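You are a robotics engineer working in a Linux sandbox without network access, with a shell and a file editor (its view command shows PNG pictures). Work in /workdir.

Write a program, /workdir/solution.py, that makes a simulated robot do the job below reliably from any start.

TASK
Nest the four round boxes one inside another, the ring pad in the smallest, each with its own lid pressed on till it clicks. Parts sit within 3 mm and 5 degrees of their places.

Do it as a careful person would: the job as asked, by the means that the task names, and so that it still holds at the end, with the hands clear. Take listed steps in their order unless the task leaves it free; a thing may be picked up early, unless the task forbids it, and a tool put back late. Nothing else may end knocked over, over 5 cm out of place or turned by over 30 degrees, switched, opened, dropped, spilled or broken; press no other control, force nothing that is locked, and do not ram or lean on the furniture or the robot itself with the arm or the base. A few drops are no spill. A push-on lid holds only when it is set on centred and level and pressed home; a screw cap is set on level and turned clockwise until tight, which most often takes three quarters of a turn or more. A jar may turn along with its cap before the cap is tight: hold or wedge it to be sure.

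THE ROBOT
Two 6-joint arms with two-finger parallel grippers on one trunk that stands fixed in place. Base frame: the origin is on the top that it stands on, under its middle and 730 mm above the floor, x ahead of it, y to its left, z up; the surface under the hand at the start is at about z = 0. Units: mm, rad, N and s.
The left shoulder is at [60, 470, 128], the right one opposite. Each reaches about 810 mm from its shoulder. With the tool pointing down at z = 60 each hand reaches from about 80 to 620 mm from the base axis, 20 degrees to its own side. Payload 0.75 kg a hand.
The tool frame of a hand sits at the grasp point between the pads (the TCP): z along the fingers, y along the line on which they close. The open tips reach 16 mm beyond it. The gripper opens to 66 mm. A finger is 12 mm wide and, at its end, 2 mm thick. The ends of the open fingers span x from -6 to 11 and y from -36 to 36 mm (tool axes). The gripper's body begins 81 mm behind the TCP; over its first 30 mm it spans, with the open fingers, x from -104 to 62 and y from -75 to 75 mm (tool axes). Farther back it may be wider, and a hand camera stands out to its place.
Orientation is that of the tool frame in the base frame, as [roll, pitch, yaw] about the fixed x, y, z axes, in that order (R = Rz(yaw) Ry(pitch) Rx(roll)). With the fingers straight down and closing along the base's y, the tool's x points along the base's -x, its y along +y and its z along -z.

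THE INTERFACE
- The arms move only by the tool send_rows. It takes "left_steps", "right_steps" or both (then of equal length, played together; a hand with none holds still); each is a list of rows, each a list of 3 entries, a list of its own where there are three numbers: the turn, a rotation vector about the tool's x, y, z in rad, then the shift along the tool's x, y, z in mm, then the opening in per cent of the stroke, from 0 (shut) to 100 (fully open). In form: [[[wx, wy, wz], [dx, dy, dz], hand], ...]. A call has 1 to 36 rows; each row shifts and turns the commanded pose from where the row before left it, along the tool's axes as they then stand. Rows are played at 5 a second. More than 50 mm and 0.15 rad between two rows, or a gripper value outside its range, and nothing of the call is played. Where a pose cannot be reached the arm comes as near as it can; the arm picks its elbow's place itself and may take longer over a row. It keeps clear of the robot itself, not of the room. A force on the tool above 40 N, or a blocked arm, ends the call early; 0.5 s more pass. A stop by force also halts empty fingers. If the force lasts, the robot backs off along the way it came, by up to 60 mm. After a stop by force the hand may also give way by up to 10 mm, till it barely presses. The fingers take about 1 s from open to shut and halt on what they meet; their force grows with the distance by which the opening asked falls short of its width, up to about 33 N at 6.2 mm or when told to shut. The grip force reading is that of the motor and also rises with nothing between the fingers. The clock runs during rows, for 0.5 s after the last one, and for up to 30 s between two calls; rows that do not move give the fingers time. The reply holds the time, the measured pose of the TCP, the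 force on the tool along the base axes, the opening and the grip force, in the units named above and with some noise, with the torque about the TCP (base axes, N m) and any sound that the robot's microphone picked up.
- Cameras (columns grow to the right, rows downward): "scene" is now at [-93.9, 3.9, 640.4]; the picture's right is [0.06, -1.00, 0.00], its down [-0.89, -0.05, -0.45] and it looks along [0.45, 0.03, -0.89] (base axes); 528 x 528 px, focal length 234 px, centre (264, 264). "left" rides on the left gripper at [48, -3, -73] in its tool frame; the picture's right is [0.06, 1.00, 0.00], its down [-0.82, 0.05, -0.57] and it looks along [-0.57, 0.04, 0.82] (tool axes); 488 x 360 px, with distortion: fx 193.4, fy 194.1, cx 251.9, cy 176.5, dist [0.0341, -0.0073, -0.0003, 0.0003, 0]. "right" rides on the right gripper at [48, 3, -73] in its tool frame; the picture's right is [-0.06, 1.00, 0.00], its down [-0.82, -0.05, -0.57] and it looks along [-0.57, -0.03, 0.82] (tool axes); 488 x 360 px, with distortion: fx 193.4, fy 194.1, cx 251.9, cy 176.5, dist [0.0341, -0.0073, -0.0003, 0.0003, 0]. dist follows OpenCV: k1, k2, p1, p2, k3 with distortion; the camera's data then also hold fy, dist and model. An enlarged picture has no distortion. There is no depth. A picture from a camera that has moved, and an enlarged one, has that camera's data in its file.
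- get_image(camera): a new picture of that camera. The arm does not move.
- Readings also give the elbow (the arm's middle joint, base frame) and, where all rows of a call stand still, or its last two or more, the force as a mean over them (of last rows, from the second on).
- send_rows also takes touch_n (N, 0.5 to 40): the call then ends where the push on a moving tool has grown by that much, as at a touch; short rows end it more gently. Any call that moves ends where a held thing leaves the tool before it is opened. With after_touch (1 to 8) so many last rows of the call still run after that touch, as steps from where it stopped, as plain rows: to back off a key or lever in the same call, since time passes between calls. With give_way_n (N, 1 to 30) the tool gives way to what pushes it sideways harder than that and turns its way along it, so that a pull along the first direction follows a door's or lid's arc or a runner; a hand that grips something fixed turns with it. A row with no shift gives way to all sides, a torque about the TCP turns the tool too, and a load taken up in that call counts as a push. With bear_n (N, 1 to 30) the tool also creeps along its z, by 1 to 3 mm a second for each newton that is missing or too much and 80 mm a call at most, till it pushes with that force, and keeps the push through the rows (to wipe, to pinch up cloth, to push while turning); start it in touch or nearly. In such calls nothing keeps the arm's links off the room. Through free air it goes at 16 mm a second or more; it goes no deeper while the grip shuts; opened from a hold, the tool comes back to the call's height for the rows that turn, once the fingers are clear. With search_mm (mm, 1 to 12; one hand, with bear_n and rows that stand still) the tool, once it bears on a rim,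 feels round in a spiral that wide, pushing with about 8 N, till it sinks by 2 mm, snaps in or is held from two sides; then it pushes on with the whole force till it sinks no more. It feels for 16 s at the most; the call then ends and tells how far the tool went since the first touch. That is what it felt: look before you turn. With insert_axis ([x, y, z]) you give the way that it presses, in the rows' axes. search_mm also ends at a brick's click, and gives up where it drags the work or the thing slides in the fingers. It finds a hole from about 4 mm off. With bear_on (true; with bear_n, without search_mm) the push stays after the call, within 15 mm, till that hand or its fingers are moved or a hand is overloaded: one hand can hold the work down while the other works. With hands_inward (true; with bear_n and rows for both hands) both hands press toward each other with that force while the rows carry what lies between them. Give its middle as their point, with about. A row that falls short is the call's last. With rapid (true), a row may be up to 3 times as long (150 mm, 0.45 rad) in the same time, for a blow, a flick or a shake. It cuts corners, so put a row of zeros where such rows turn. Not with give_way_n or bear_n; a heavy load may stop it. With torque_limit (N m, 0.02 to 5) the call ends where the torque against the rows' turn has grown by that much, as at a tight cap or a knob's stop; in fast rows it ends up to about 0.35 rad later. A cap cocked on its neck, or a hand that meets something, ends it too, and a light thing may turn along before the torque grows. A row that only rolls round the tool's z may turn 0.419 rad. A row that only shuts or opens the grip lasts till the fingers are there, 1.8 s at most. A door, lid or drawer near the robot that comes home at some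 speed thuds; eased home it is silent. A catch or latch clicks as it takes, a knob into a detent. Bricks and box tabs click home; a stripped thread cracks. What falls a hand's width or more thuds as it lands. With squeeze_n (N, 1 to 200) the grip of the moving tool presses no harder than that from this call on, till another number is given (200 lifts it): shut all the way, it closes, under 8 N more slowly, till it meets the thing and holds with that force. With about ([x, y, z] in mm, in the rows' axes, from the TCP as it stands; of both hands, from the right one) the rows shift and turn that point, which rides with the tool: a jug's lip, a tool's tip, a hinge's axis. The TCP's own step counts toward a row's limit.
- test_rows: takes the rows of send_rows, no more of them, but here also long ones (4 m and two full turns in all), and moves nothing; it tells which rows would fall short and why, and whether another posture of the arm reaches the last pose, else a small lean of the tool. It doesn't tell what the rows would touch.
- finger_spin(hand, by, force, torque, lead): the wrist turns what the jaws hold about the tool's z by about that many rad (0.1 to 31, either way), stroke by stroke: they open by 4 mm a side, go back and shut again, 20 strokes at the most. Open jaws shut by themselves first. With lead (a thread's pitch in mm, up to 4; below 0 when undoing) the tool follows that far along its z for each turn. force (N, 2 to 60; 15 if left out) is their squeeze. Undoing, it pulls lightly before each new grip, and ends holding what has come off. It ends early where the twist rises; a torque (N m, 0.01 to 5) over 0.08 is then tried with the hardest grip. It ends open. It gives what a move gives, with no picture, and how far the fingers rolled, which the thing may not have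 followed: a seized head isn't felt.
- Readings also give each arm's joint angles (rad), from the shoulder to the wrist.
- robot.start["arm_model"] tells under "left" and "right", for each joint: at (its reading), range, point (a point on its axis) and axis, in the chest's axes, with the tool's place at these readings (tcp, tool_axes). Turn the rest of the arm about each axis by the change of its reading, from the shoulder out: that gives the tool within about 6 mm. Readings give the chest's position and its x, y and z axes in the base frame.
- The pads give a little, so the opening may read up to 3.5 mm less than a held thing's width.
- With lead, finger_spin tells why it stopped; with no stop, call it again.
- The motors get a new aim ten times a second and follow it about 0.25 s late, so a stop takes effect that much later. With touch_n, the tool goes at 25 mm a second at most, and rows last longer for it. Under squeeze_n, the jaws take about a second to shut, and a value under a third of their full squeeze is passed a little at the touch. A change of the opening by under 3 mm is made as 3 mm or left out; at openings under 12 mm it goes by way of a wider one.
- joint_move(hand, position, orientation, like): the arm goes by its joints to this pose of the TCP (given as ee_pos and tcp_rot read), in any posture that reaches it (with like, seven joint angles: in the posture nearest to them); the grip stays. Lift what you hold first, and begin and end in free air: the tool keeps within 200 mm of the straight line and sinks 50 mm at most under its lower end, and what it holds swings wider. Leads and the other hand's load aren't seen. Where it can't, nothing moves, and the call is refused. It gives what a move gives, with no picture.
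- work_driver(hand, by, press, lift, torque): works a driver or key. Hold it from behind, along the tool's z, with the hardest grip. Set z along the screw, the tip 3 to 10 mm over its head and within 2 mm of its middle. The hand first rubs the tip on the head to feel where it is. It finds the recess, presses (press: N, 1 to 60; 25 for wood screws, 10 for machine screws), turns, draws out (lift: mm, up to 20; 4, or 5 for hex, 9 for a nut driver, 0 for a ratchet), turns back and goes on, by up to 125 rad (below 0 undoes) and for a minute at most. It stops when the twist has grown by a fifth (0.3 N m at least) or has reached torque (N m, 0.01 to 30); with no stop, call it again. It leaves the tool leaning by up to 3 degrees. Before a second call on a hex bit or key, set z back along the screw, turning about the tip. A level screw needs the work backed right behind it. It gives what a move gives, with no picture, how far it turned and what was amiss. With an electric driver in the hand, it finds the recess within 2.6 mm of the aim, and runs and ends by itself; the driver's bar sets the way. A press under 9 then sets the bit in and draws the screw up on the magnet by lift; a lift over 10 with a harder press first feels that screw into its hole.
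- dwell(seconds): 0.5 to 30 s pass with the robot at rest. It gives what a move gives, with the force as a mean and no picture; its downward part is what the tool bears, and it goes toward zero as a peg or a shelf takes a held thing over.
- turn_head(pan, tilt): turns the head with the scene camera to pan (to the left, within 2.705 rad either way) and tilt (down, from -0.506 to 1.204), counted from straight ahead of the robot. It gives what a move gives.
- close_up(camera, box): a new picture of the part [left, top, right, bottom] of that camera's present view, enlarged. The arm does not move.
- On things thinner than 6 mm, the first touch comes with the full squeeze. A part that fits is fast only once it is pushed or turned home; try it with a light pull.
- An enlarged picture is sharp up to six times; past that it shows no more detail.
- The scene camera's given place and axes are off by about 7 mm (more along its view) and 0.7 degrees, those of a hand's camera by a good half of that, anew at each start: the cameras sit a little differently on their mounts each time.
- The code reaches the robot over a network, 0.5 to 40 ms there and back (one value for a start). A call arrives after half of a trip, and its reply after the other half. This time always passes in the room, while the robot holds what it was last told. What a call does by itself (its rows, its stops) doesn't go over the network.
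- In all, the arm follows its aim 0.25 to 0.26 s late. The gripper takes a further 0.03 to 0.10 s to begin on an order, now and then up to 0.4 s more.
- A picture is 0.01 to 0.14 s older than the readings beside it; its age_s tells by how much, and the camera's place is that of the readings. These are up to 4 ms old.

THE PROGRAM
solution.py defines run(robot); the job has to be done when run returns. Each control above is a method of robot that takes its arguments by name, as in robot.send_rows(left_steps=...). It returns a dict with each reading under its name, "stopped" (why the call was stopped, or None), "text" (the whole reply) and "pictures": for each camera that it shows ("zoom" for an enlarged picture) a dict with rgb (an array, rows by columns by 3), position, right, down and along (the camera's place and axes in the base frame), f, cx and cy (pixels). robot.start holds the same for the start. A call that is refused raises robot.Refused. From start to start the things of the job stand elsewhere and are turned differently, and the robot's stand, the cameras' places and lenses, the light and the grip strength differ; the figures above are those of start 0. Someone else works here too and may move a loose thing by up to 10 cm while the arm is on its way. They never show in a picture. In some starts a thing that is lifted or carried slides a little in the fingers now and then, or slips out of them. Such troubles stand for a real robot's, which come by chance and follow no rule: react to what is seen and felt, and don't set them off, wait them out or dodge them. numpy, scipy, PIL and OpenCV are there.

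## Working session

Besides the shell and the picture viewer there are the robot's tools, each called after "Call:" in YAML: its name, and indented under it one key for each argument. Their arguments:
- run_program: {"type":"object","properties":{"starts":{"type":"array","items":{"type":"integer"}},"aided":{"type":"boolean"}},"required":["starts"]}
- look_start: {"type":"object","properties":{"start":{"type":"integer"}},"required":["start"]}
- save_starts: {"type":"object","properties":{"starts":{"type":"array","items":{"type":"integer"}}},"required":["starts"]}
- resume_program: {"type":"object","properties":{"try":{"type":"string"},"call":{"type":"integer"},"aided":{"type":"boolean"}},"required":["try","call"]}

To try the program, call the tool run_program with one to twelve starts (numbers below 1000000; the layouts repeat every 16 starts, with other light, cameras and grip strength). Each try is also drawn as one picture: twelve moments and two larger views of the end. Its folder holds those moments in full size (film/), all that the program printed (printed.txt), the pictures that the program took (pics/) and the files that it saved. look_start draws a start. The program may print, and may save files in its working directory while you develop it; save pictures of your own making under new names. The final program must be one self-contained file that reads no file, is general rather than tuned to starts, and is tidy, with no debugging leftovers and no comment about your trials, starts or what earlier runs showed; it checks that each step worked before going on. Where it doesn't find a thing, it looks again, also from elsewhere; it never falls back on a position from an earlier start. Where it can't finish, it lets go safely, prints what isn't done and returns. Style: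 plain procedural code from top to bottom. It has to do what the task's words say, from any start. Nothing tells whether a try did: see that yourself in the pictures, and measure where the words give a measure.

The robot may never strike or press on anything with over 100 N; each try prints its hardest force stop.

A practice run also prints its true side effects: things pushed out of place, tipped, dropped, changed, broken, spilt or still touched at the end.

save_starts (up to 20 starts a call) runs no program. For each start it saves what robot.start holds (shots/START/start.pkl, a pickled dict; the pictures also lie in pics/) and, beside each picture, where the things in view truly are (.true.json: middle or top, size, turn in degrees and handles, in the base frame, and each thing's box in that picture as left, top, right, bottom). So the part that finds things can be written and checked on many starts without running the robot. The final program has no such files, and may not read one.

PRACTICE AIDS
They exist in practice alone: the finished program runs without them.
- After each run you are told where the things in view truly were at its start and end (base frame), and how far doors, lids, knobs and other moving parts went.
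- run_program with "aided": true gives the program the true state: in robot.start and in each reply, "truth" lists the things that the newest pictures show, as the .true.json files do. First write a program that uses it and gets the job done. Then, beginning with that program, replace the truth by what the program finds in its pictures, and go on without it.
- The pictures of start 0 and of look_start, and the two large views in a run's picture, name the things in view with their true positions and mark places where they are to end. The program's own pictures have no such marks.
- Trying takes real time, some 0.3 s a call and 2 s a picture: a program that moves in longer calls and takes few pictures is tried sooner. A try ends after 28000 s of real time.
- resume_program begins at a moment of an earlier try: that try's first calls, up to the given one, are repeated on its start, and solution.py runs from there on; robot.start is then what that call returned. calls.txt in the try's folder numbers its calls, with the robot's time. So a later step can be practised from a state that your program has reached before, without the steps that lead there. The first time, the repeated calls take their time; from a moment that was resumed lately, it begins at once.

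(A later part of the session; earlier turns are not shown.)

```bash
cd /workdir && cat src/p4.py
```

```text
# ---------------------------------------------------------------- taking and setting down

def rise(world, hand, height, speed=45):
    p = hand.p + height * UP
    move(world, hand, p, within_reach(hand, p, hand.R), speed)


def settle(world, hand, p, R, tolerance, tries):
    """Bring the hand as near to a pose as its friction allows."""
    for _ in range(tries):
        if apart(p, hand.p) > tolerance or abs(p[2] - hand.p[2]) > 1.5:
            move(world, hand, p, R, 20)


def pick(world, part, plan):
    """Close in on the part under the hand's camera and grip it."""
    hand, grasp = plan.hand, plan.grasp

    def pose(height):
        p, R = tool_pose(grasp, plan.taking, part.p + height * part.R[:, 2], part.R[:, 2])
        return p, within_reach(hand, p, R)

    trace('PICK', part.name, hand.name, 'lean', grasp.lean, 'side', grasp.side, 'bearings', plan.taking, plan.bearing, 'cost', plan.cost)
    hand.opening, hand.grasp = grasp.opening, grasp
    reach_out(world, hand, *pose(60))
    if part.r < SMALL and overhang(world, part.p)[0] > -8 and container_of(world, part) is None:
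        check_rest(world, hand, part)
    loosen(world, part, [3, 3, 2, 0.04, 0.04, 0.001])
    for height, reach in ((27, 9), (0, 3)):
        check_place(world, hand, part, reach)
        move(world, hand, *pose(height), 45)
    settle(world, hand, *pose(0), 1.5, 2)
    set_opening(world, hand, 0, squeeze_n=grasp.squeeze)
    trace('gap', hand.gap, 'of', grasp.width)
    if not 0.4 * grasp.width < hand.gap < grasp.width + 3:
        raise RuntimeError(f'the fingers missed the {part.name}')
    # The fingers centre and align the part in the direction in which they close.
    across = hand.R[:, 1]
    p = part.p + across * ((hand.p + hand.R @ grasp.foot - part.p) @ across)
    axis = unit(part.R[:, 2] - across * (part.R[:, 2] @ across))
    put(world, part, p, turn_onto(part.R[:, 2], axis) @ part.R, hold_doubt(hand, 2), hand)
    hand.load, part.placed = part, False


def load_pose(plan, foot):
    """The hand's pose that holds its load level with the foot at this place."""
    hand = plan.hand
    held = Record(lean=plan.grasp.lean, foot=(hand.load.p - hand.p) @ hand.R, axis=hand.load.R[:, 2] @ hand.R)
    p, R = tool_pose(held, plan.bearing, foot)
    for _ in range(3):
        R = within_reach(hand, p, R)
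        p = foot - R @ held.foot
    return p, R


def bring(world, plan, target, spot, heights):
    """Lift the load and lower it by stages to spot(height), looking at it and the target at each."""
    hand = plan.hand
    rise(world, hand, 30)
    check_load(world, hand, reach=9)
    travel(world, hand, *load_pose(plan, spot(heights[0])))
    for height in heights[1:]:
        check_load(world, hand, [target])
        move(world, hand, *load_pose(plan, spot(height)), 35)
    check_load(world, hand, [target], 3)


def let_go(world, hand):
    """Open the fingers and draw them up and away."""
    part, hand.load = hand.load, None
    put(world, part, part.p, np.eye(3), [2, 2, 2, 0.04, 0.04, 0.001])
    for box in known_parts(world):
        if is_inside(part, box):
            jostle(world, box, 2)
    set_opening(world, hand, hand.grasp.release)
    rise(world, hand, 40)


def set_down(world, plan, spot, tolerance):
    """Lower the load onto its spot, and again if it lands too far off."""
    hand = plan.hand
    for _ in range(5):
        settle(world, hand, *load_pose(plan, spot + 4 * UP), tolerance + 0.3, 2)
        move(world, hand, *load_pose(plan, spot - 1.5 * UP), 15, learn=False)
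        if apart(hand.load.p, spot) < tolerance:
            break
    let_go(world, hand)


def set_aside(world, part, *onward):
    """Stand a part, held already or not, on a free spot of the board."""
    plan = best_detour(world, part, *onward)
    hand = plan.hand
    trace('ASIDE', part.name, plan.foot, plan.cost)
    if part.holder is None:
        pick(world, part, plan)
        rise(world, hand, 30)
        check_load(world, hand, reach=9)
    reach_out(world, hand, *load_pose(plan, plan.foot + 20 * UP))
    set_down(world, plan, plan.foot, 3)
    check_place(world, hand, part, 9, scene=True)


def fetch(world, part, *goal):
    """Grip a part so that it can go to the goal, first standing it elsewhere if that takes another hand or grasp."""
    for _ in range(3):
        plan = best_plan(world, part, *goal)
        if plan.cost < np.inf:
            pick(world, part, plan)
            return plan
        set_aside(world, part, *goal)
    raise RuntimeError(f'no hand can take the {part.name} to its place')


def press(world, hand):
    """Push straight down, harder and harder, till the lid clicks."""
    start = hand.command.q
    bend = -jacobian(hand.p, true_pose(hand, hand.q)[2], hand.joints)[2]
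    bend /= bend @ bend
    for depth in np.arange(3, 40, 2.5):
        if not world.clicked:
            play(world, hand, [start + (depth - 1.25) * bend] + [start + depth * bend] * 2)
            trace('press', depth, hand.p, hand.force, world.clicked)
    move(world, hand, hand.p, hand.R, learn=False)


# ---------------------------------------------------------------- the steps of the job

def slack(part, box):
    """How far off the middle of a box a part may stand. An open box only has to leave room for its lid."""
    return box.inner - part.r - 4.5 if part.kind == 'box' else 2.5


def off_middle(part, box):
    """The heart of a closed box lies between its own middle and that of its contents, so errors do not add up."""
    return apart(part.p + part.heart, box.p)


def check_nested(world, hand, part, box, tolerance=np.inf):
    """Note and tell whether the part stands on the box's floor, near enough to its middle."""
    check_place(world, hand, part, 8, [box], True)
    trace('RESULT', part.name, part.p + part.heart - floor_of(box) - part.under * UP, tilt_of(part))
    stands = container_of(world, part) is box and stands_flat(world, part)
    part.placed = stands and off_middle(part, box) < min(tolerance, slack(part, box))
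    if part.placed and part.under:
        world.parts[box.colour + ' lid'].heart = 0.55 * level(part.p + part.heart - box.p)
    return part.placed


def hover_over(world, box):
    """Take a hand to where it looks into a box and can reach down into it. Gives that hand."""
    probe = Record(name=box.name, kind='probe', r=15, h=0, p=rim_of(box) + 8 * UP, R=np.eye(3), holder=None)
    plan = best_plan(world, probe, probe.p)
    if plan.cost == np.inf:
        raise RuntimeError(f'no hand can reach into the {box.name}')
    plan.hand.opening, plan.hand.grasp = plan.grasp.opening, plan.grasp
    reach_out(world, plan.hand, *tool_pose(plan.grasp, plan.taking, probe.p + 27 * UP))
    return plan.hand


def poke(world, hand, points):
    """Lead the shut fingertips through these points till they are held up, and lift them. Gives how far they got."""
    R = hand.R
    set_opening(world, hand, 0)
    for p in points:
        move(world, hand, p, R, 20, learn=False)
        if hand.p[2] > p[2] + 4.5:
            break
    reached = hand.p
    rise(world, hand, 45)
    set_opening(world, hand, 45)
    return reached


def lower_pad(world, pad, box):
    """Lower the pad into the box as far as the fingers can go, and let it slide down. Gives the hand."""
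    plan = fetch(world, pad, rim_of(box) - 7 * UP, 40)
    hand = plan.hand
    bring(world, plan, box, lambda height: rim_of(box) + height * UP, (35, 15, 4))
    settle(world, hand, *load_pose(plan, rim_of(box) + 4 * UP), 0.7, 4)
    depth = hand.p[2] - pad.p[2] - 1.5 - 5 * np.sin(abs(plan.grasp.lean))
    move(world, hand, *load_pose(plan, rim_of(box) - depth * UP), 12, learn=False)
    trace('pad', pad.p - rim_of(box), depth)
    let_go(world, hand)
    return hand


def press_pad(world, hand, pad, box):
    """Push the fingertips into the box, and tell whether the pad is home: it then stops them just under the rim."""
    pad.known = False
    check_place(world, hand, box, 8, scene=True)
    way = hand.R[:, 2] / -hand.R[2, 2]
    reached = poke(world, hand, [rim_of(box) + depth * way for depth in (-18, 8, 11, 14)])
    trace('RESULT pad felt at', reached - floor_of(box))
    return -1.5 < (rim_of(box) - reached)[2] < 6.5


def insert_pad(world, pad, box):
    """Put the pad into the box and press it home. A pad that is not in sight may have fallen in already."""
    if pad.known or not press_pad(world, hover_over(world, box), pad, box):
        look_for(world, pad)
        if not press_pad(world, lower_pad(world, pad, box), pad, box):
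            raise RuntimeError(f'the {pad.name} does not sit in the {box.name}')
    del world.parts[pad.name]


def nudge(world, box, outer):
    """Push an open box from within towards the middle of the one that it stands in, if it needs that."""
    hand = hover_over(world, box)
    if not check_nested(world, hand, box, outer):
        way = unit(level(outer.p - box.p))
        start = rim_of(box) + (box.inner - 16) * way
        poke(world, hand, [start + 15 * UP, start - 10 * UP, start - 10 * UP + (off_middle(box, outer) + 4) * way])
        put(world, box, floor_of(outer) - 4 * way, np.eye(3), [3, 3, 1, 0.01, 0.01, 0.001])
        check_nested(world, hand, box, outer)


def nest_open_box(world, box, outer):
    """Stand an open box in the next one, off the middle by the room that the outer finger needs."""
    if container_of(world, box) is outer and stands_flat(world, box):
        nudge(world, box, outer)
        return
    plan = fetch(world, box, floor_of(outer), outer.h - 20, SHY)
    aside = SHY * unit(level(floor_of(outer) - load_pose(plan, floor_of(outer))[0]))

    def spot(height):
        return floor_of(outer) + height * UP + aside * (1 - 0.6 * ramp(height, 25, outer.h))

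    clear = safe_height(world, plan.hand) - (plan.hand.p - box.p + floor_of(outer))[2]
    bring(world, plan, outer, spot, (clear, outer.h - 15, 22, 5))
    set_down(world, plan, spot(0), 1.4)
    check_nested(world, plan.hand, box, outer)


def slide_home(world, hand, lid):
    """Slide the closed nest by its knob back to where the scene camera first saw it, if the work has shifted it."""
    sight = world.eye.R @ world.first_sight
    shift = level(world.eye.p + sight * (BOARD - world.eye.p[2]) / sight[2] - lid.p)
    trace('HOME', shift)
    if length(shift) < 10:
        settle(world, hand, hand.p + shift, hand.R, 1.0, 3)


def close_box(world, lid, box):
    """Slide the lid onto its box and press till it clicks. From then on the lid stands for the closed box."""
    seat = lid.h - FLOOR
    plan = fetch(world, lid, rim_of(box) - seat * UP, 40)
    hand, outer = plan.hand, container_of(world, box) or box

    def spot(height):
        return rim_of(box) + height * UP + 0.35 * ramp(height, 4, 15) * level(outer.p - box.p)

    world.clicked = False
    bring(world, plan, box, spot, (35, 15, 4))
    try:
        for _ in range(4):
            settle(world, hand, *load_pose(plan, spot(4)), 0.7, 4)
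            move(world, hand, *load_pose(plan, spot(-7.5)), 12, learn=False)
            trace('lid', lid.p - rim_of(box))
            if lid.p[2] < spot(-4)[2]:
                move(world, hand, *load_pose(plan, spot(-seat)), 12, learn=False)
                trace('lid', lid.p - rim_of(box))
                press(world, hand)
                break
            move(world, hand, *load_pose(plan, spot(12)), 20)
            loosen(world, box, [2, 2, 0.5, 0.005, 0.005, 0.001])
            check_load(world, hand, [box])
    finally:
        if world.clicked:
            lid.under = box.h - seat
            for part in with_contents(world, box):
                del world.parts[part.name]
    if not world.clicked:
        raise RuntimeError(f'the {lid.name} did not click')
    if box.name == 'teal box':
        slide_home(world, hand, lid)
    let_go(world, hand)
    check_place(world, hand, lid, 5, scene=True)
    trace('CLOSED', lid.name, lid.p - box.p - lid.under * UP, tilt_of(lid))
    if tilt_of(lid) > 0.07 or abs(lid.p[2] - lid.under - box.p[2]) > 3:
        raise RuntimeError(f'the {lid.name} is not level on its box')


def centre_closed_box(world, lid, outer):
    """Take a closed box by its knob and stand it in the middle of the next one."""
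    def spot(height):
        return floor_of(outer) - lid.heart + (lid.under + height) * UP

    inside = is_inside(lid, outer)
    plan = fetch(world, lid, spot(0), 10 if inside else outer.h + 10)
    if inside:
        rise(world, plan.hand, 5, 15)
        check_load(world, plan.hand, [outer])
    else:
        bring(world, plan, outer, spot, (105, outer.h + 8, 20, 5))
    set_down(world, plan, spot(0), 0.6)
    check_nested(world, plan.hand, lid, outer, 1.0 + 0.4 * world.repeats)


# ---------------------------------------------------------------- the job

STEPS = [(insert_pad, 'grey pad', 'purple box', 'the ring pad in the purple box'),
         (close_box, 'purple lid', 'purple box', 'the lid on the purple box'),
         (nest_open_box, 'pink box', 'teal box', 'the pink box in the teal one'),
         (nest_open_box, 'yellow box', 'pink box', 'the yellow box in the pink one'),
         (centre_closed_box, 'purple lid', 'yellow box', 'the purple box in the middle of the yellow one'),
         (close_box, 'yellow lid', 'yellow box', 'the lid on the yellow box'),
         (centre_closed_box, 'yellow lid', 'pink box', 'the yellow box in the middle of the pink one'),
         (close_box, 'pink lid', 'pink box', 'the lid on the pink box'),
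         (centre_closed_box, 'pink lid', 'teal box', 'the pink box in the middle of the teal one'),
         (close_box, 'teal lid', 'teal box', 'the lid on the teal box')]


def new_part(world, name):
    """A part's pose is that of its foot. Under a lid that is on hangs its box; not_at lists where it was missed."""
    colour, kind = name.split()
    r, top, inner, h = SHAPES[name]
    return Record(name=name, colour=colour, kind=kind, r=r, top=top, inner=inner, h=h, under=0.0, known=False,
                  placed=False, heart=np.zeros(3), not_at=[], holder=None, base=np.eye(3),
                  slot=new_slot(world, np.ones(6)))


def new_hand(world, name):
    """An arm's model, its camera, and what it holds."""
    start = world.robot.start
    model, chest = start['arm_model'][name], np.array(start['chest position'])
    points = np.array(model['point'])[JOINTS] + chest
    p = np.array(start[name + '_ee_pos'])
    R = Rotation.from_euler('xyz', start[name + '_tcp_rot']).as_matrix()
    eye = given_eye(start['pictures'][name])
    return Record(name=name, axes=unit(np.array(model['axis'])[JOINTS]), points=points, shoulder=points[1],
                  at=np.array(model['at'])[JOINTS], q=np.array(model['at'])[JOINTS],
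                  tcp=np.array(model['tcp']) + chest, tool=nearest_rotation(model['tool_axes']),
                  mount=Record(p=R.T @ (eye.p - p) - TIP, R=R.T @ eye.R), eye=Record(name=name),
                  slot=new_slot(world, ARM_DOUBT), opening=STROKE, gap=STROKE, load=None, grasp=None, parked=True,
                  ready=False, friction=new_friction())


def new_world(robot):
    world = Record(robot=robot, state=np.zeros(0), cov=np.zeros((0, 0)), clicked=False, fallen=None, repeats=0)
    world.gains = {'scene': board_balance(robot.start['pictures']['scene'])}
    world.hands = [new_hand(world, name) for name in ('left', 'right')]
    world.parts = {name: new_part(world, name) for name in SHAPES}
    world.eye = Record(name='scene', slot=new_slot(world, np.ones(6)))
    eye = given_eye(robot.start['pictures']['scene'])
    put(world, world.eye, eye.p, eye.R, [6, 6, 7, 0.01, 0.01, 0.01])
    return world


def open_steps(world):
    """What is left to do. A part drops out of the world once it is pressed home or a lid has closed over it."""
    left = [(step, world.parts[name], world.parts[target], words) for step, name, target, words in STEPS
            if name in world.parts and target in world.parts]
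    return [(step, part, box, words) for step, part, box, words in left
            if step is close_box or not part.placed or off_middle(part, box) > slack(part, box)]


def is_unsteady(world, box):
    """The smallest box is filled and closed where it stands, so it has to stand level and well on the board."""
    return box.r < SMALL and (tilt_of(box) > 0.1 or overhang(world, box.p)[0] > -5)


def get_ready(world):
    """Find the fingertips, the parts and the arms' errors."""
    for hand in world.hands:
        if not hand.ready:
            find_fingertips(world, hand)
    look_for(world, world.parts['teal box'])
    for hand in world.hands:
        if not hand.ready:
            find_arm(world, hand)
            hand.ready = True
    world.first_sight = (world.parts['teal box'].p - world.eye.p) @ world.eye.R


def clear_hands(world):
    """Put down what is held, and take both hands away from the work."""
    for hand in world.hands:
        if hand.load is not None and hand.gap < 0.4 * hand.grasp.width:
            lose_load(world, hand)
        if hand.load is None and hand.opening == 0 and hand.gap > 1:
            set_opening(world, hand, hand.grasp.release)
        park(world, hand)
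        take_command(world, hand, rest_place(hand))
        if hand.load is not None:
            survey(world)
            set_aside(world, hand.load)
            park(world, hand)


def clear_fallen_lid(world, lid):
    """A lid that slipped out near the boxes may lie askew on or against them. If so, stand it on a free spot."""
    views = [take(world, world.eye, level(lid.p) + 170 * RING + 60 * UP)] + look_down(world, lid.p)
    if len(views) == 2 and search(world, views, lid, [ways_to_land(views, lid)]) and not stands_flat(world, lid):
        trace('FALLEN', lid.name, lid.p, tilt_of(lid), '%d/%d' % (lid.met, lid.expected))
        set_aside(world, lid)
    for hand in world.hands:
        park(world, hand)


def run(robot):
    robot = logged(robot)  # trace(
    world = new_world(robot)
    setbacks, last = 0, None
    for _ in range(40):
        try:
            if setbacks:
                clear_hands(world)
            if world.fallen is not None and setbacks < 4:
                clear_fallen_lid(world, world.fallen)
            world.fallen = None
            if not all(hand.ready for hand in world.hands):
                get_ready(world)
            survey(world)
            if not open_steps(world):
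                break
            step, part, box, words = open_steps(world)[0]
            world.repeats, last = world.repeats + 1 if words == last else 0, words
            if world.repeats > 6:
                break
            trace('STEP', words, world.repeats); checkpoint(world, '%s_%s_%d' % (step.__name__, part.colour, world.repeats))
            look_for(world, box)
            if step is not insert_pad:
                look_for(world, part)
            if is_unsteady(world, box):
                set_aside(world, box)
            else:
                step(world, part, box)
            setbacks = 0
        except Exception as trouble:
            print(f'Setback: {trouble}')
            trace('TROUBLE', trouble)
            setbacks += 1
        finally:  # trace(
            save_logs(robot)  # trace(
    for _ in range(3):
        try:
            clear_hands(world)
            break
        except Exception as trouble:
            print(f'Setback while clearing the hands: {trouble}')
    for *_, words in open_steps(world):
        print(f'Not done: {words}')
    save_logs(robot)  # trace(
```

```bash
cd /workdir && cat src/p2.py; cat dev/layouts.py; ls runs/061_start812007; cat runs/061_start812007/calls.txt | head -80
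```

```text
# ---------------------------------------------------------------- moving

def new_friction():
    """A joint rests short of its command by an offset, a share of its load, and a band in the way it came."""
    lag = np.array([[0, 0, 2.2], [5.5, -25, 16.3], [-5.2, 0, 6.5], [0, 0, 2.4], [0, 0, 4.1], [0, 0, 2.0]]) / 1000
    return Record(lag=lag, cov=np.array([np.diag(0.2 * np.abs(row) + [0.001, 0, 0]) ** 2 for row in lag]))


def lag_terms(hand, q, way):
    load = np.r_[1, abs(weight_levers(hand, q)[0]), 1, 1, 1, 1]
    return np.c_[np.ones(6), load, load * way]


def command_for(hand, q, way):
    return q + np.sum(hand.friction.lag * lag_terms(hand, q, way), axis=1)


def learn_friction(hand, goal, way):
    friction = hand.friction
    for j, row in enumerate(lag_terms(hand, goal, way)):
        friction.cov[j] += np.diag([0.0005, 0, 0.0002]) ** 2
        if way[j]:
            gain = friction.cov[j] @ row / (row @ friction.cov[j] @ row + 0.0028 ** 2)
            friction.lag[j] += gain * np.clip(goal[j] - hand.q[j], -0.01, 0.01)
            friction.cov[j] -= np.outer(gain, row @ friction.cov[j])


def note(world, reply):
    """Take in a reply's readings."""
    for hand in world.hands:
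        R = Rotation.from_euler('xyz', reply[hand.name + '_tcp_rot']).as_matrix()
        q = solve(read_pose, hand, np.array(reply[hand.name + '_ee_pos']), R,
                  np.array(reply[hand.name + '_joint angles'])[JOINTS])
        keep = 0.85 * np.exp(-length(q - hand.q) / 0.4)
        nearby = slice(hand.slot.stop - 6, hand.slot.stop)
        world.state[nearby] *= keep
        world.cov[nearby, :] *= keep
        world.cov[:, nearby] *= keep
        world.cov[nearby, nearby] += np.diag(ARM_DOUBT[-6:] ** 2) * (1 - keep ** 2)
        hand.q, hand.gap = q, reply[hand.name + '_finger_gap']
        hand.force = np.array(reply[hand.name + '_ft_force'])
    heard = ' '.join(line for line in reply['text'].lower().splitlines() if line.startswith('heard'))
    world.clicked |= 'snap' in heard or 'click' in heard
    refresh(world)


def lose_load(world, hand):
    part, hand.load = hand.load, None
    put(world, part, part.p, np.eye(3), np.ones(6))
    part.known = False
    teal = world.parts.get('teal box')
    if part.kind == 'lid' and teal is not None and apart(part.p, teal.p) < teal.r + part.r + 30:
        world.fallen = part
        jostle(world, teal, 3)


def play(world, hand, commands, **options):
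    """Command these joint angles, one set a row."""
    rows = []
    for q in commands:
        p, R = read_pose(hand, q)[:2]
        shift, spin = p - hand.command.p, turn_vector(R @ hand.command.R.T)
        count = int(max(length(shift) / 48, length(spin) / 0.14)) + 1
        for i in range(count):
            axes = turn(spin * i / count) @ hand.command.R
            rows.append([(spin @ axes / count).tolist(), (shift @ axes / count).tolist(), hand.opening / STROKE * 100])
        hand.command = Record(p=p, R=R, q=q)
    hand.parked = False
    for first in range(0, len(rows), 36):
        reply = world.robot.send_rows(**{hand.name + '_steps': rows[first:first + 36]}, **options)
        note(world, reply)
        why = reply['stopped'] or ('out of reach' in reply['text'] and 'a pose is out of reach')
        if why:
            p, R = read_pose(hand, hand.q)[:2]
            hand.command = Record(p=p, R=R, q=hand.q)
            if hand.load is not None and 'left the tool' in why:
                lose_load(world, hand)
            raise RuntimeError(f'the {hand.name} arm was stopped: {why}')


def follow(world, hand, path, learn=True):
    """Move the joints along the path, leading each by its friction, and leave them at ease."""
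    start, turning_point, way = hand.q, hand.q.copy(), np.zeros(6)
    commands = []
    for q in path:
        moving = np.abs(q - turning_point) > 0.0004
        way = np.where(moving, np.sign(q - turning_point), way)
        turning_point = np.where(moving, q, turning_point)
        if not commands:
            commands.append(command_for(hand, start, 0.7 * way))
        commands.append(command_for(hand, q, way))
    play(world, hand, commands + commands[-1:] * 2 + [command_for(hand, path[-1], 0.2 * way)])
    trace_move(world, hand, start, path[-1], way, commands[-1], learn)
    if learn:
        learn_friction(hand, path[-1], way)


def straight(hand, p, R, speed, start=None):
    """Joint angles along a straight line, one set a row, easing in and out."""
    q = hand.q if start is None else start
    p0, R0 = true_pose(hand, q)[:2]
    spin = turn_vector(R @ R0.T)
    count = int(max(length(p - p0), 250 * length(spin)) / (0.2 * speed) * 1.3) + 2
    path = []
    for t in np.linspace(0, 1, count + 1)[1:]:
        t -= 0.8 * np.sin(2 * np.pi * t) / (2 * np.pi) * (0.4 if t < 0.5 else 1)
        q = solve(true_pose, hand, p0 + t * (p - p0), turn(t * spin) @ R0, q)
        path.append(q)
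    return path


def move(world, hand, p, R, speed=60, learn=True):
    follow(world, hand, straight(hand, p, R, speed), learn)


def set_opening(world, hand, opening, **options):
    hand.opening = opening
    play(world, hand, [hand.command.q] * 3, **options)


def bearing_of(hand, p):
    return np.arctan2(*(p - hand.shoulder)[1::-1])


def stretch(hand, p, R):
    return length(p - WRIST * R[:, 2] - hand.shoulder)


def within_reach(hand, p, R):
    """The tool's axes, leaning outwards as far as it takes to reach p."""
    outwards = turn(0.01 * np.cross(unit(level(p - hand.shoulder)), UP))
    for _ in range(90):
        if stretch(hand, p, R) <= REACH:
            break
        R = outwards @ R
    return R


def safe_height(world, hand):
    """How high the fingertips must be for hand and load to pass over everything."""
    top = max([BOARD] + [around(part, 0)[:, 2].max() + (KNOB_H if part.kind == 'lid' else 0)
                         for part in known_parts(world) if part.holder is None])
    if hand.load is None:
        return max(top + 35, 140)
    load = hand.load
    return top + 22 + load.under + (hand.p - load.p) @ load.R[:, 2] + load.r * np.sin(tilt_of(load))


def travel(world, hand, p, R):
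    """Go up, across and down to a pose."""
    height = safe_height(world, hand)
    speed = 200 if hand.load is None else 130
    path = [hand.q]
    if hand.p[2] < height - 3:
        above = level(hand.p) + height * UP
        path += straight(hand, above, within_reach(hand, above, hand.R), speed * 0.7)
    above = level(p) + max(height, p[2]) * UP
    bearing = bearing_of(hand, above)
    roll = turn_vector(aim(bearing).T @ turn_onto(R[:, 2], -UP) @ R)[2]
    mirror = hand.axes[0, 2]
    start, guess = path[-1], np.array([mirror * bearing, 0.2, 1.3, 0, 1.6, mirror * roll])
    end = solve(true_pose, hand, above, within_reach(hand, above, R), guess)
    count = int(np.max(np.abs(end - start) * [550, 450, 350, 250, 250, 250]) / (0.2 * speed)) + 3
    for t in (1 - np.cos(np.linspace(0, np.pi, count + 1)[1:])) / 2:
        q = start + t * (end - start)
        p_now, R_now = true_pose(hand, q)[:2]
        if p_now[2] < height - 4:
            p_now[2] = height - 4
            q = solve(true_pose, hand, p_now, within_reach(hand, p_now, R_now), q)
        path.append(q)
    if p[2] < height - 1:
        path += straight(hand, p, R, speed * 0.6, path[-1])
    follow(world, hand, path)


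def rest_place(hand):
    return hand.shoulder * [1, 1, 0] + [270, -0.04 * hand.shoulder[1], 200]


def park(world, hand):
    """Take a hand out of the way."""
    if not hand.parked:
        travel(world, hand, rest_place(hand) - 16 * UP, aim(0))
        hand.parked = True


def reach_out(world, hand, p, R):
    """Travel to a pose, with the other hand out of the way."""
    for other in world.hands:
        if other is not hand:
            park(world, other)
    travel(world, hand, p, R)


def take_command(world, hand, p):
    """Go to a pose by the joints; that also makes the commanded pose known."""
    R = aim(bearing_of(hand, p))
    note(world, world.robot.joint_move(hand=hand.name, position=p.tolist(), like=np.insert(hand.q, 2, 0).tolist(),
                                       orientation=Rotation.from_matrix(R).as_euler('xyz').tolist()))
    hand.command = Record(p=p, R=R, q=solve(read_pose, hand, p, R, hand.q))


def find_fingertips(world, hand):
    """Set the white balance of the hand's camera, and place it by where it sees the corners of the fingertips."""
    for opening, inwards in ((42, 0), (27, 0.25), (52, 0.5), (34, -0.3)):
        take_command(world, hand, rest_place(hand) - [0, inwards * hand.shoulder[1], 0])
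        set_opening(world, hand, opening)
        picture = world.robot.close_up(camera=hand.name, box=[150, 70, 350, 218])['pictures']['zoom']
        view = new_view(picture, hand.mount)
        world.gains[hand.name] = finger_balance(view.rgb)
        rgb = cv2.GaussianBlur(view.rgb * world.gains[hand.name], (0, 0), 1.0)
        bright = rgb.max(2)
        between = (np.median(bright[:120]) + np.median(bright[-50:, :60])) / 2
        dark = ((bright < between) & (np.ptp(rgb, axis=2) < 0.3 * bright + 5)).astype(np.float32)
        rays, misfit = [], 0
        for side in (-1, 1):
            corner = project(view, np.array([5, side * hand.gap / 2, 0]))
            wedge = np.zeros((41, 41), np.uint8)
            fill_hull(wedge, project(view, finger_points(hand.gap, side, 0.2, 28)) - corner + 20)
            match = cv2.matchTemplate(dark, wedge.astype(np.float32) / 255, cv2.TM_SQDIFF) / wedge.size
            left, top = np.maximum(corner - 85, 0).astype(int)
            least, _, at, _ = cv2.minMaxLoc(match[top:top + 130, left:left + 130])
            ray = hand.mount.R @ np.r_[(np.add(at, [left + 20, top + 20]) - view.centre) / view.f, 1]
            rays.append(ray / ray[2])
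            misfit = max(misfit, least)
        skew, span, _ = rays[1] - rays[0]
        place = [5, 0, 0] - np.mean(rays, axis=0) * (hand.gap + 0.35) / span
        trace('tips', hand.name, misfit, skew / span, place - hand.mount.p)
        if misfit < 0.08 and abs(skew / span) < 0.03 and length(place - hand.mount.p) < 18:
            hand.mount.p, hand.parked = place, inwards <= 0
            refresh(world)
            return
    raise RuntimeError(f'the {hand.name} camera does not show the fingertips')
"""layouts.py seed0 n [wide]: run the planner alone on made-up layouts"""
from off import *
import multiprocessing as mp
S=load();UP=S.UP
start=pickle.load(open('/workdir/shots/50001/start.pkl','rb'))
NOM={'pink box':(-130,-270),'yellow box':(135,150),'purple box':(-130,-60),'grey pad':(-125,40),'teal lid':(-68,275),'pink lid':(90,-260),'yellow lid':(125,300),'purple lid':(110,-80)}
JIT={'pink box':(50,90),'yellow box':(50,70),'purple box':(35,120),'grey pad':(35,90),'teal lid':(25,80),'pink lid':(70,90),'yellow lid':(45,70),'purple lid':(70,150)}
def free_spots(world,part):
    spots=np.mgrid[100:480:20.0,-340:341:20.0,9:10].reshape(3,-1).T
    for o in S.known_parts(world):
        if o is not part: spots=spots[S.apart(spots,o.p)>o.r+part.r+10]
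    spots=spots[S.length(S.level(spots))>S.POST_R+part.r+30]
    rings=spots[:,None]+min(part.r,30)*S.RING
    return zip(spots+part.under*UP,np.all(np.abs(rings-world.board)[...,:2]<S.BOARD_SIZE/2,axis=2).mean(1))
S.free_spots=free_spots
def one(seed):
    rng=np.random.default_rng(seed);w=S.new_world(types.SimpleNamespace(start=start));P=w.parts
    wide='wide' in sys.argv
    c=np.array([rng.choice([245,295,345]+[195,395]*wide),rng.choice([-45,5,55]+[-95,105]*wide),9.]);w.board=c
    def place(p,x): p.p=np.array(x,float);p.R=np.eye(3);p.known=True
    place(P['teal box'],c)
    def ok(p,x): return all(S.apart(x,o.p)>o.r+p.r+8 for o in S.known_parts(w) if o is not p) and S.length(S.level(x))>p.r+45 and x[0]<570
    for n in NOM:
        for k in range(2000):
            x=c+np.r_[NOM[n]+rng.uniform(-1,1,2)*JIT[n]*(1+k/300),0]
            if ok(P[n],x) and S.overhang(w,x)[0]<25: break
        place(P[n],x)
    if rng.random()<.6:
        p=P[rng.choice(list(NOM))]
        for k in range(100):
            a=rng.uniform(0,7);x=p.p+rng.uniform(40,100)*np.array([np.cos(a),np.sin(a),0])
            if ok(p,x): place(p,x);break
    lay={n:p.p[:2].round() for n,p in P.items()};log=[];worst=0
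    def fetch(part,*goal):
        nonlocal worst
        for _ in range(3):
            plan=S.best_plan(w,part,*goal)
            if plan.cost<np.inf:
                worst=max(worst,plan.cost);return plan
            d=S.best_detour(w,part,*goal);log.append(part.name);part.p=d.foot;worst=max(worst,d.cost-2)
        raise RuntimeError('three detours '+part.name)
    try:
        for step,n,t,words in S.STEPS:
            part,box=P[n],P[t]
            if S.is_unsteady(w,box): box.p=S.best_detour(w,box).foot;log.append('steady')
            if step is S.insert_pad: fetch(part,S.rim_of(box)-7*UP,40);del P[n]
            elif step is S.close_box:
                f=S.rim_of(box)-(part.h-3)*UP;fetch(part,f,40);part.under=box.h-part.h+3
                for o in S.with_contents(w,box): del P[o.name]
                part.p=f
            elif step is S.nest_open_box:
                plan=fetch(part,S.floor_of(box),box.h-20,S.SHY);f=S.floor_of(box)
                part.p=f+S.SHY*S.unit(S.level(f-S.tool_pose(plan.grasp,plan.bearing,f)[0]))
            else:
                f=S.floor_of(box)+part.under*UP;fetch(part,f,10 if S.is_inside(part,box) else box.h+10);part.p=f
    except RuntimeError as e: return seed,str(e)+' @ '+words,lay,log,worst
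    return seed,None,lay,log,worst
if __name__=='__main__':
    a,n=int(sys.argv[1]),int(sys.argv[2])
    with mp.Pool(os.cpu_count()) as pool: R=pool.map(one,range(a,a+n),1)
    import collections
    for seed,err,lay,log,worst in R:
        if err: print(seed,err,'|',' '.join('%s%s:%d,%d'%(k[:2],k.split()[1][0],*v) for k,v in lay.items()))
    print('failed',sum(r[1] is not None for r in R),'of',n,'detours',collections.Counter(x for r in R for x in r[3]),'worst cost',np.percentile([r[4] for r in R],[50,90,99]))
calls.txt
film
film.png
pics
printed.txt
solution.py
1 1.7 s joint_move
2 3.2 s send_rows
3 3.3 s close_up
4 4.5 s joint_move
5 5.8 s send_rows
6 5.9 s close_up
7 8.3 s joint_move
8 9.9 s send_rows
9 9.9 s close_up
10 13.1 s send_rows
11 13.2 s close_up
12 13.2 s close_up
13 21.5 s send_rows
14 21.6 s get_image
15 25.8 s send_rows
16 25.8 s get_image
17 31.2 s send_rows
18 35.9 s send_rows
19 36.0 s get_image
20 39.8 s send_rows
21 39.9 s get_image
22 40.1 s close_up
23 40.2 s close_up
24 44.1 s send_rows
25 44.2 s close_up
26 44.4 s get_image
27 46.1 s joint_move
28 52.0 s send_rows
29 52.9 s joint_move
30 52.9 s close_up
31 53.0 s close_up
32 83.7 s joint_move
33 84.4 s joint_move
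34 84.5 s close_up
35 84.5 s close_up
36 115.3 s joint_move
37 116.0 s joint_move
38 116.0 s close_up
39 116.1 s close_up
40 146.8 s joint_move
41 147.6 s joint_move
42 147.6 s close_up
43 147.7 s close_up
44 178.4 s joint_move
45 179.1 s joint_move
46 179.2 s close_up
47 179.2 s close_up
48 210.0 s joint_move
49 210.7 s joint_move
50 210.8 s close_up
51 210.8 s close_up
52 241.5 s joint_move
53 242.3 s joint_move
54 242.3 s close_up
55 242.4 s close_up
56 243.5 s joint_move
57 244.2 s joint_move
```

```bash
cd /workdir && sed -n 1,330p src/p1.py
```

```text
"""Nest four round boxes, the ring pad in the smallest, and press each lid on till it clicks.

One Kalman filter holds the poses of all parts, the pose of the scene camera and the errors of both arms.
Every picture updates it by the outlines of the parts. Lengths are in mm, angles in rad.
"""
from types import SimpleNamespace as Record

import cv2
import numpy as np
from scipy.linalg import block_diag
from scipy.spatial.transform import Rotation

UP = np.array([0.0, 0.0, 1.0])
RING = np.array([(np.cos(angle), np.sin(angle), 0) for angle in np.arange(12) * np.pi / 6])

# The things on the table.
BOARD = 9.0  # height of the board's top
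BOARD_SIZE = np.array([320, 660])
WOOD = np.array([1.0, 0.85, 0.6])  # the board's colour
FLOOR = 3.0  # thickness of a box's floor and of a lid's top
KNOB_R, KNOB_H = 8.0, 14.0
SMALL = 26.0  # a part under this radius fits between the fingers
# Radius at the foot, radius at the top, inner radius, height.
SHAPES = {
    'teal box': (76.0, 75.75, 73.3, 95.35), 'pink box': (58.05, 57.75, 55.0, 72.3),
    'yellow box': (40.0, 39.6, 36.95, 49.2), 'purple box': (21.9, 21.7, 18.95, 25.75),
    'teal lid': (79.25, 79.35, 0, 22.25), 'pink lid': (61.15, 61.35, 0, 20.15),
    'yellow lid': (43.2, 43.45, 0, 17.0), 'purple lid': (24.95, 25.05, 0, 13.7),
    'grey pad': (17.65, 17.4, 0, 18.8)}
# Middle and spread of the hue in degrees, and the saturations between which the colour fades in.
COLOURS = {'teal': (183, 35, 0.15, 0.40), 'pink': (-10, 28, 0.12, 0.25), 'yellow': (43, 30, 0.35, 0.55),
           'purple': (-78, 50, 0.08, 0.24), 'wood': (38, 18, 0.15, 0.22)}

# The robot.
POST_R = 32.0  # radius of the post that carries the head
JOINTS = [0, 1, 3, 4, 5, 6]  # the six of the seven angles that move
TIP = np.array([2.5, 0.0, 16.0])  # the point between the fingertips, from the TCP
WRIST = 216.0  # from that point back to the wrist
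REACH = 575.0  # the farthest that the wrist is taken from the shoulder
STROKE = 66.0
FINGER = np.array([1.04, 1.0, 0.88])  # the fingers' colour
LEANS = np.radians([0, 5, -5, 10, -10, 15, -15, 20, 25, 30, 35])
SHY = 9.0  # room for a finger between two boxes is made by setting the inner one this far off the middle
# Doubt about an arm: joint zeros, sag, base shift and turn, tool shift and turn, and what holds only nearby.
ARM_DOUBT = np.repeat([0.035, 0.015, 7.0, 0.01, 1.0, 0.008, 0.25, 0.001], [6, 4, 3, 3, 3, 3, 3, 3])


# ---------------------------------------------------------------- geometry

def turn(vector):
    return cv2.Rodrigues(np.array(vector, float))[0]


def turn_vector(matrix):
    return Rotation.from_matrix(matrix).as_rotvec()


def length(v):
    return np.linalg.norm(v, axis=-1)


def unit(v):
    return v / np.maximum(length(v), 1e-12)[..., None]


def level(v):
    return v * [1, 1, 0]


def angle_between(a, b):
    return np.arctan2(length(np.cross(a, b)), a @ b)


def turn_onto(a, b):
    return turn(unit(np.cross(a, b)) * angle_between(a, b))


def cross_matrix(v):
    return np.array([[0, -v[2], v[1]], [v[2], 0, -v[0]], [-v[1], v[0], 0]])


def nearest_rotation(columns):
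    u, _, vt = np.linalg.svd(np.array(columns, float).T)
    return u @ vt


def ramp(x, low, high):
    return np.clip((x - low) / (high - low), 0, 1)


def aim(bearing, lean=0.0):
    """Tool axes with the fingers pointing down and leaning towards the bearing."""
    return turn(bearing * UP) @ turn([0, -lean, 0]) @ np.diag([-1.0, 1.0, -1.0])


def twist_at(p, axes):
    """Turns shifts along the axes and turns about them at p into a motion about the origin."""
    twist = np.zeros((6, 6))
    twist[:3, :3] = twist[3:, 3:] = axes
    twist[:3, 3:] = cross_matrix(p) @ axes
    return twist


def finger_points(gap, side, taper=0.37, last=84):
    """Edges of a finger, from the point midway between the tips, in tool axes."""
    back = np.arange(0, last + 1, 7.0)
    inner = [np.c_[x * np.minimum(5 + 0.37 * back, 29), side * (gap / 2 + 0.1 * back), -back] for x in (-1, 1)]
    outer = [np.c_[x * np.minimum(5 + taper * back, 29), side * (gap / 2 + np.minimum(1 + 0.42 * back, 26)), -back]
             for x in (-1, 1)]
    return np.vstack(inner + outer)


def body_points():
    """The gripper's rail, camera and camera mount, from the point midway between the tips."""
    rail = [(x, y, z) for x in (-33, 0, 33) for y in np.linspace(-75, 75, 7) for z in (-84, -120)]
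    cameras = [(x, y, z) for x, low in ((60, -86), (-70, -95), (-106, -95)) for y in (-24, 0, 24) for z in (low, -150)]
    return np.array(rail + cameras, float)


# ---------------------------------------------------------------- the arms' model

def read_pose(hand, q):
    """The TCP, the tool's axes, and the joints' axes and places, as the motors tell them."""
    R, shift, axes, points = np.eye(3), np.zeros(3), [], []
    for axis, point, angle in zip(hand.axes, hand.points, q - hand.at):
        axes.append(R @ axis)
        points.append(R @ point + shift)
        step = turn(axis * angle)
        shift = R @ (point - step @ point) + shift
        R = R @ step
    return R @ hand.tcp + shift, R @ hand.tool, np.array(axes), np.array(points)


def weight_levers(hand, q):
    p, _, axes, points = read_pose(hand, q)
    return np.cross(axes[1:5], np.array([points[4], points[4], p, p]) - points[1:5])[:, 2] / 400


def true_pose(hand, q):
    """Like read_pose, but for the point between the fingertips and with the arm's errors as far as known."""
    e = hand.errors
    p, R, axes, points = read_pose(hand, q + e[:6] + np.r_[0, e[6:10] * weight_levers(hand, q), 0])
    base = turn(e[13:16])
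    shift = hand.shoulder - base @ hand.shoulder + e[10:13]
    return (base @ (p + R @ (TIP + e[16:19])) + shift + e[22:25], turn(e[25:28]) @ base @ R @ turn(e[19:22]),
            axes @ base.T, points @ base.T + shift)


def jacobian(p, axes, points):
    return np.vstack([np.cross(axes, p - points).T, axes.T])


def solve(pose_of, hand, p, R, q):
    """Joint angles near q that give this pose."""
    for _ in range(40):
        p_now, R_now, axes, points = pose_of(hand, q)
        step = np.linalg.solve(jacobian(p_now, axes, points), np.r_[p - p_now, turn_vector(R @ R_now.T)])
        q = q + step / max(1, np.abs(step).max() / 0.3)
        q[2] = max(q[2], 0.06)
        if np.abs(step).max() < 2e-5:
            break
    return q


# ---------------------------------------------------------------- the filter

def new_slot(world, doubt):
    start = len(world.state)
    world.state = np.r_[world.state, np.zeros(len(doubt))]
    world.cov = block_diag(world.cov, np.diag(np.square(doubt)))
    return slice(start, len(world.state))


def refresh(world):
    """Work out every pose from the filter's state, and how it changes with the state."""
    for hand in world.hands:
        hand.errors = world.state[hand.slot]
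        hand.p, hand.R, axes, hand.joints = true_pose(hand, hand.q)
        joints = jacobian(np.zeros(3), axes, hand.joints)
        hand.twist = np.zeros((6, len(world.state)))
        hand.twist[:, hand.slot] = np.hstack([joints, joints[:, 1:5] * weight_levers(hand, hand.q),
                                              twist_at(hand.shoulder, np.eye(3)), twist_at(hand.p, hand.R),
                                              twist_at(hand.p, np.eye(3))])
        hand.eye.p, hand.eye.R = hand.p + hand.R @ hand.mount.p, hand.R @ hand.mount.R
        hand.eye.twist = hand.twist
    for thing in [world.eye, *world.parts.values()]:
        state, holder = world.state[thing.slot], thing.holder
        thing.p, thing.R = state[:3].copy(), turn(state[3:]) @ thing.base
        thing.twist = np.zeros((6, len(world.state)))
        if holder is not None:
            thing.p, thing.R = holder.p + holder.R @ thing.p, holder.R @ thing.R
            thing.twist += holder.twist
        thing.twist[:, thing.slot] = twist_at(thing.p, np.eye(3) if holder is None else holder.R)


def loosen(world, thing, doubt):
    """Forget how well the thing's pose was known."""
    world.cov[thing.slot, :] = world.cov[:, thing.slot] = 0
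    world.cov[thing.slot, thing.slot] = np.diag(np.square(doubt))


def put(world, thing, p, R, doubt, holder=None):
    """Give a thing a new pose, from now on at rest or fixed to the holder."""
    if holder is not None:
        p, R = holder.R.T @ (p - holder.p), holder.R.T @ R
    thing.holder, thing.base = holder, R
    world.state[thing.slot] = np.r_[p, 0, 0, 0]
    loosen(world, thing, doubt)
    refresh(world)


def pin(world, thing, entry, value, doubt):
    """Tell the filter one entry of a thing's pose."""
    i = thing.slot.start + entry
    gain = world.cov[:, i] / (world.cov[i, i] + doubt ** 2)
    world.state = world.state + gain * (value - world.state[i])
    world.cov = world.cov - np.outer(gain, world.cov[i])
    refresh(world)


def known_parts(world):
    return [part for part in world.parts.values() if part.known]


def names(parts):
    return [part.name for part in parts]


def floor_of(box):
    return box.p + FLOOR * UP


def rim_of(box):
    return box.p + box.h * UP


def tilt_of(part):
    return angle_between(part.R[:, 2], UP)


def apart(a, b):
    return length(level(a - b))


def is_inside(part, box):
    return part.r < box.inner and apart(part.p, box.p) < box.inner - part.r + 4 and part.holder is None


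def container_of(world, part):
    boxes = [box for box in known_parts(world) if is_inside(part, box)]
    return min(boxes, key=lambda box: box.r, default=None)


def with_contents(world, part):
    return [part] + [other for other in known_parts(world) if is_inside(other, part)]


def jostle(world, part, doubt):
    """Allow for a part having slid, with all that stands in it."""
    for axis in (0, 1):
        rows = [other.slot.start + axis for other in with_contents(world, part)]
        world.cov[np.ix_(rows, rows)] += doubt ** 2


def overhang(world, p):
    """How far a place lies beyond the board's nearest edge, and which way that edge faces."""
    off = (p - world.board)[:2]
    beyond = np.abs(off) - BOARD_SIZE / 2
    return beyond.max(), np.eye(3)[beyond.argmax()] * np.sign(off[beyond.argmax()])


def stands_flat(world, part):
    """Tell whether the part stands level on the board, beside it or in a box, and if so let the filter know."""
    box = container_of(world, part)
    ground = BOARD if overhang(world, part.p)[0] < part.r / 2 else 0.0
    height = part.under + (ground if box is None else floor_of(box)[2])
    if part.holder is None and abs(part.p[2] - height) > 0.5: trace('   dz', part.name, part.p[2] - height, tilt_of(part))
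    if part.holder is not None or tilt_of(part) > min(0.07, 2.5 / part.r) or abs(part.p[2] - height) > 2.8:
        return False
    for entry, value, doubt in zip((2, 3, 4), (height, *turn_vector(part.base.T)), (0.1, 0.001, 0.001)):
        pin(world, part, entry, value, doubt)
    return True


# ---------------------------------------------------------------- pictures

def given_eye(picture):
    return Record(p=np.array(picture['position'], float),
                  R=nearest_rotation([picture['right'], picture['down'], picture['along']]))


def hue_and_saturation(rgb):
    a = rgb[..., 0] - (rgb[..., 1] + rgb[..., 2]) / 2
    b = (rgb[..., 1] - rgb[..., 2]) * 0.866
    return np.degrees(np.arctan2(b, a)), np.hypot(a, b) / (rgb.max(-1) + 12)


def likeness(rgb, colour):
    hue, saturation = hue_and_saturation(rgb)
    if colour == 'grey':
        warm = np.maximum(ramp(np.abs(hue - 40), 85, 45), ramp(saturation, 0.12, 0.07))
        return ramp(saturation, 0.28, 0.21) * warm * ramp(rgb.max(-1), 45, 70)
    middle, spread, low, high = COLOURS[colour]
    off = np.abs((hue - middle + 180) % 360 - 180)
    return ramp(off, 1.3 * spread, 0.6 * spread) * ramp(saturation, low, high)


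def new_view(picture, eye, gain=1.0):
    dist = picture.get('dist')
    return Record(eye=eye, rgb=cv2.GaussianBlur(picture['rgb'].astype(np.float32), (0, 0), 0.6) * gain,
                  f=np.array([picture['f'], picture.get('fy', picture['f'])]),
                  centre=np.array([picture['cx'], picture['cy']]) - 0.5,
                  dist=np.zeros(5) if dist is None else np.array(dist))


def project(view, points):
    local = (points - view.eye.p) @ view.eye.R
    xy = local[..., :2] / np.maximum(local[..., 2:], 1.0)
    k1, k2, p1, p2, _ = view.dist
    x, y = xy[..., 0], xy[..., 1]
    rr = np.minimum(x * x + y * y, 3.5)
    radial = 1 + k1 * rr + k2 * rr * rr
    bent = np.stack([x * radial + 2 * p1 * x * y + p2 * (rr + 2 * x * x),
                     y * radial + p1 * (rr + 2 * y * y) + 2 * p2 * x * y], -1)
    return bent * view.f + view.centre


def sample(image, pixels):
    pixels = pixels.astype(np.float32)
    return cv2.remap(image, pixels[..., 0], pixels[..., 1], cv2.INTER_LINEAR, borderMode=cv2.BORDER_REPLICATE)
```

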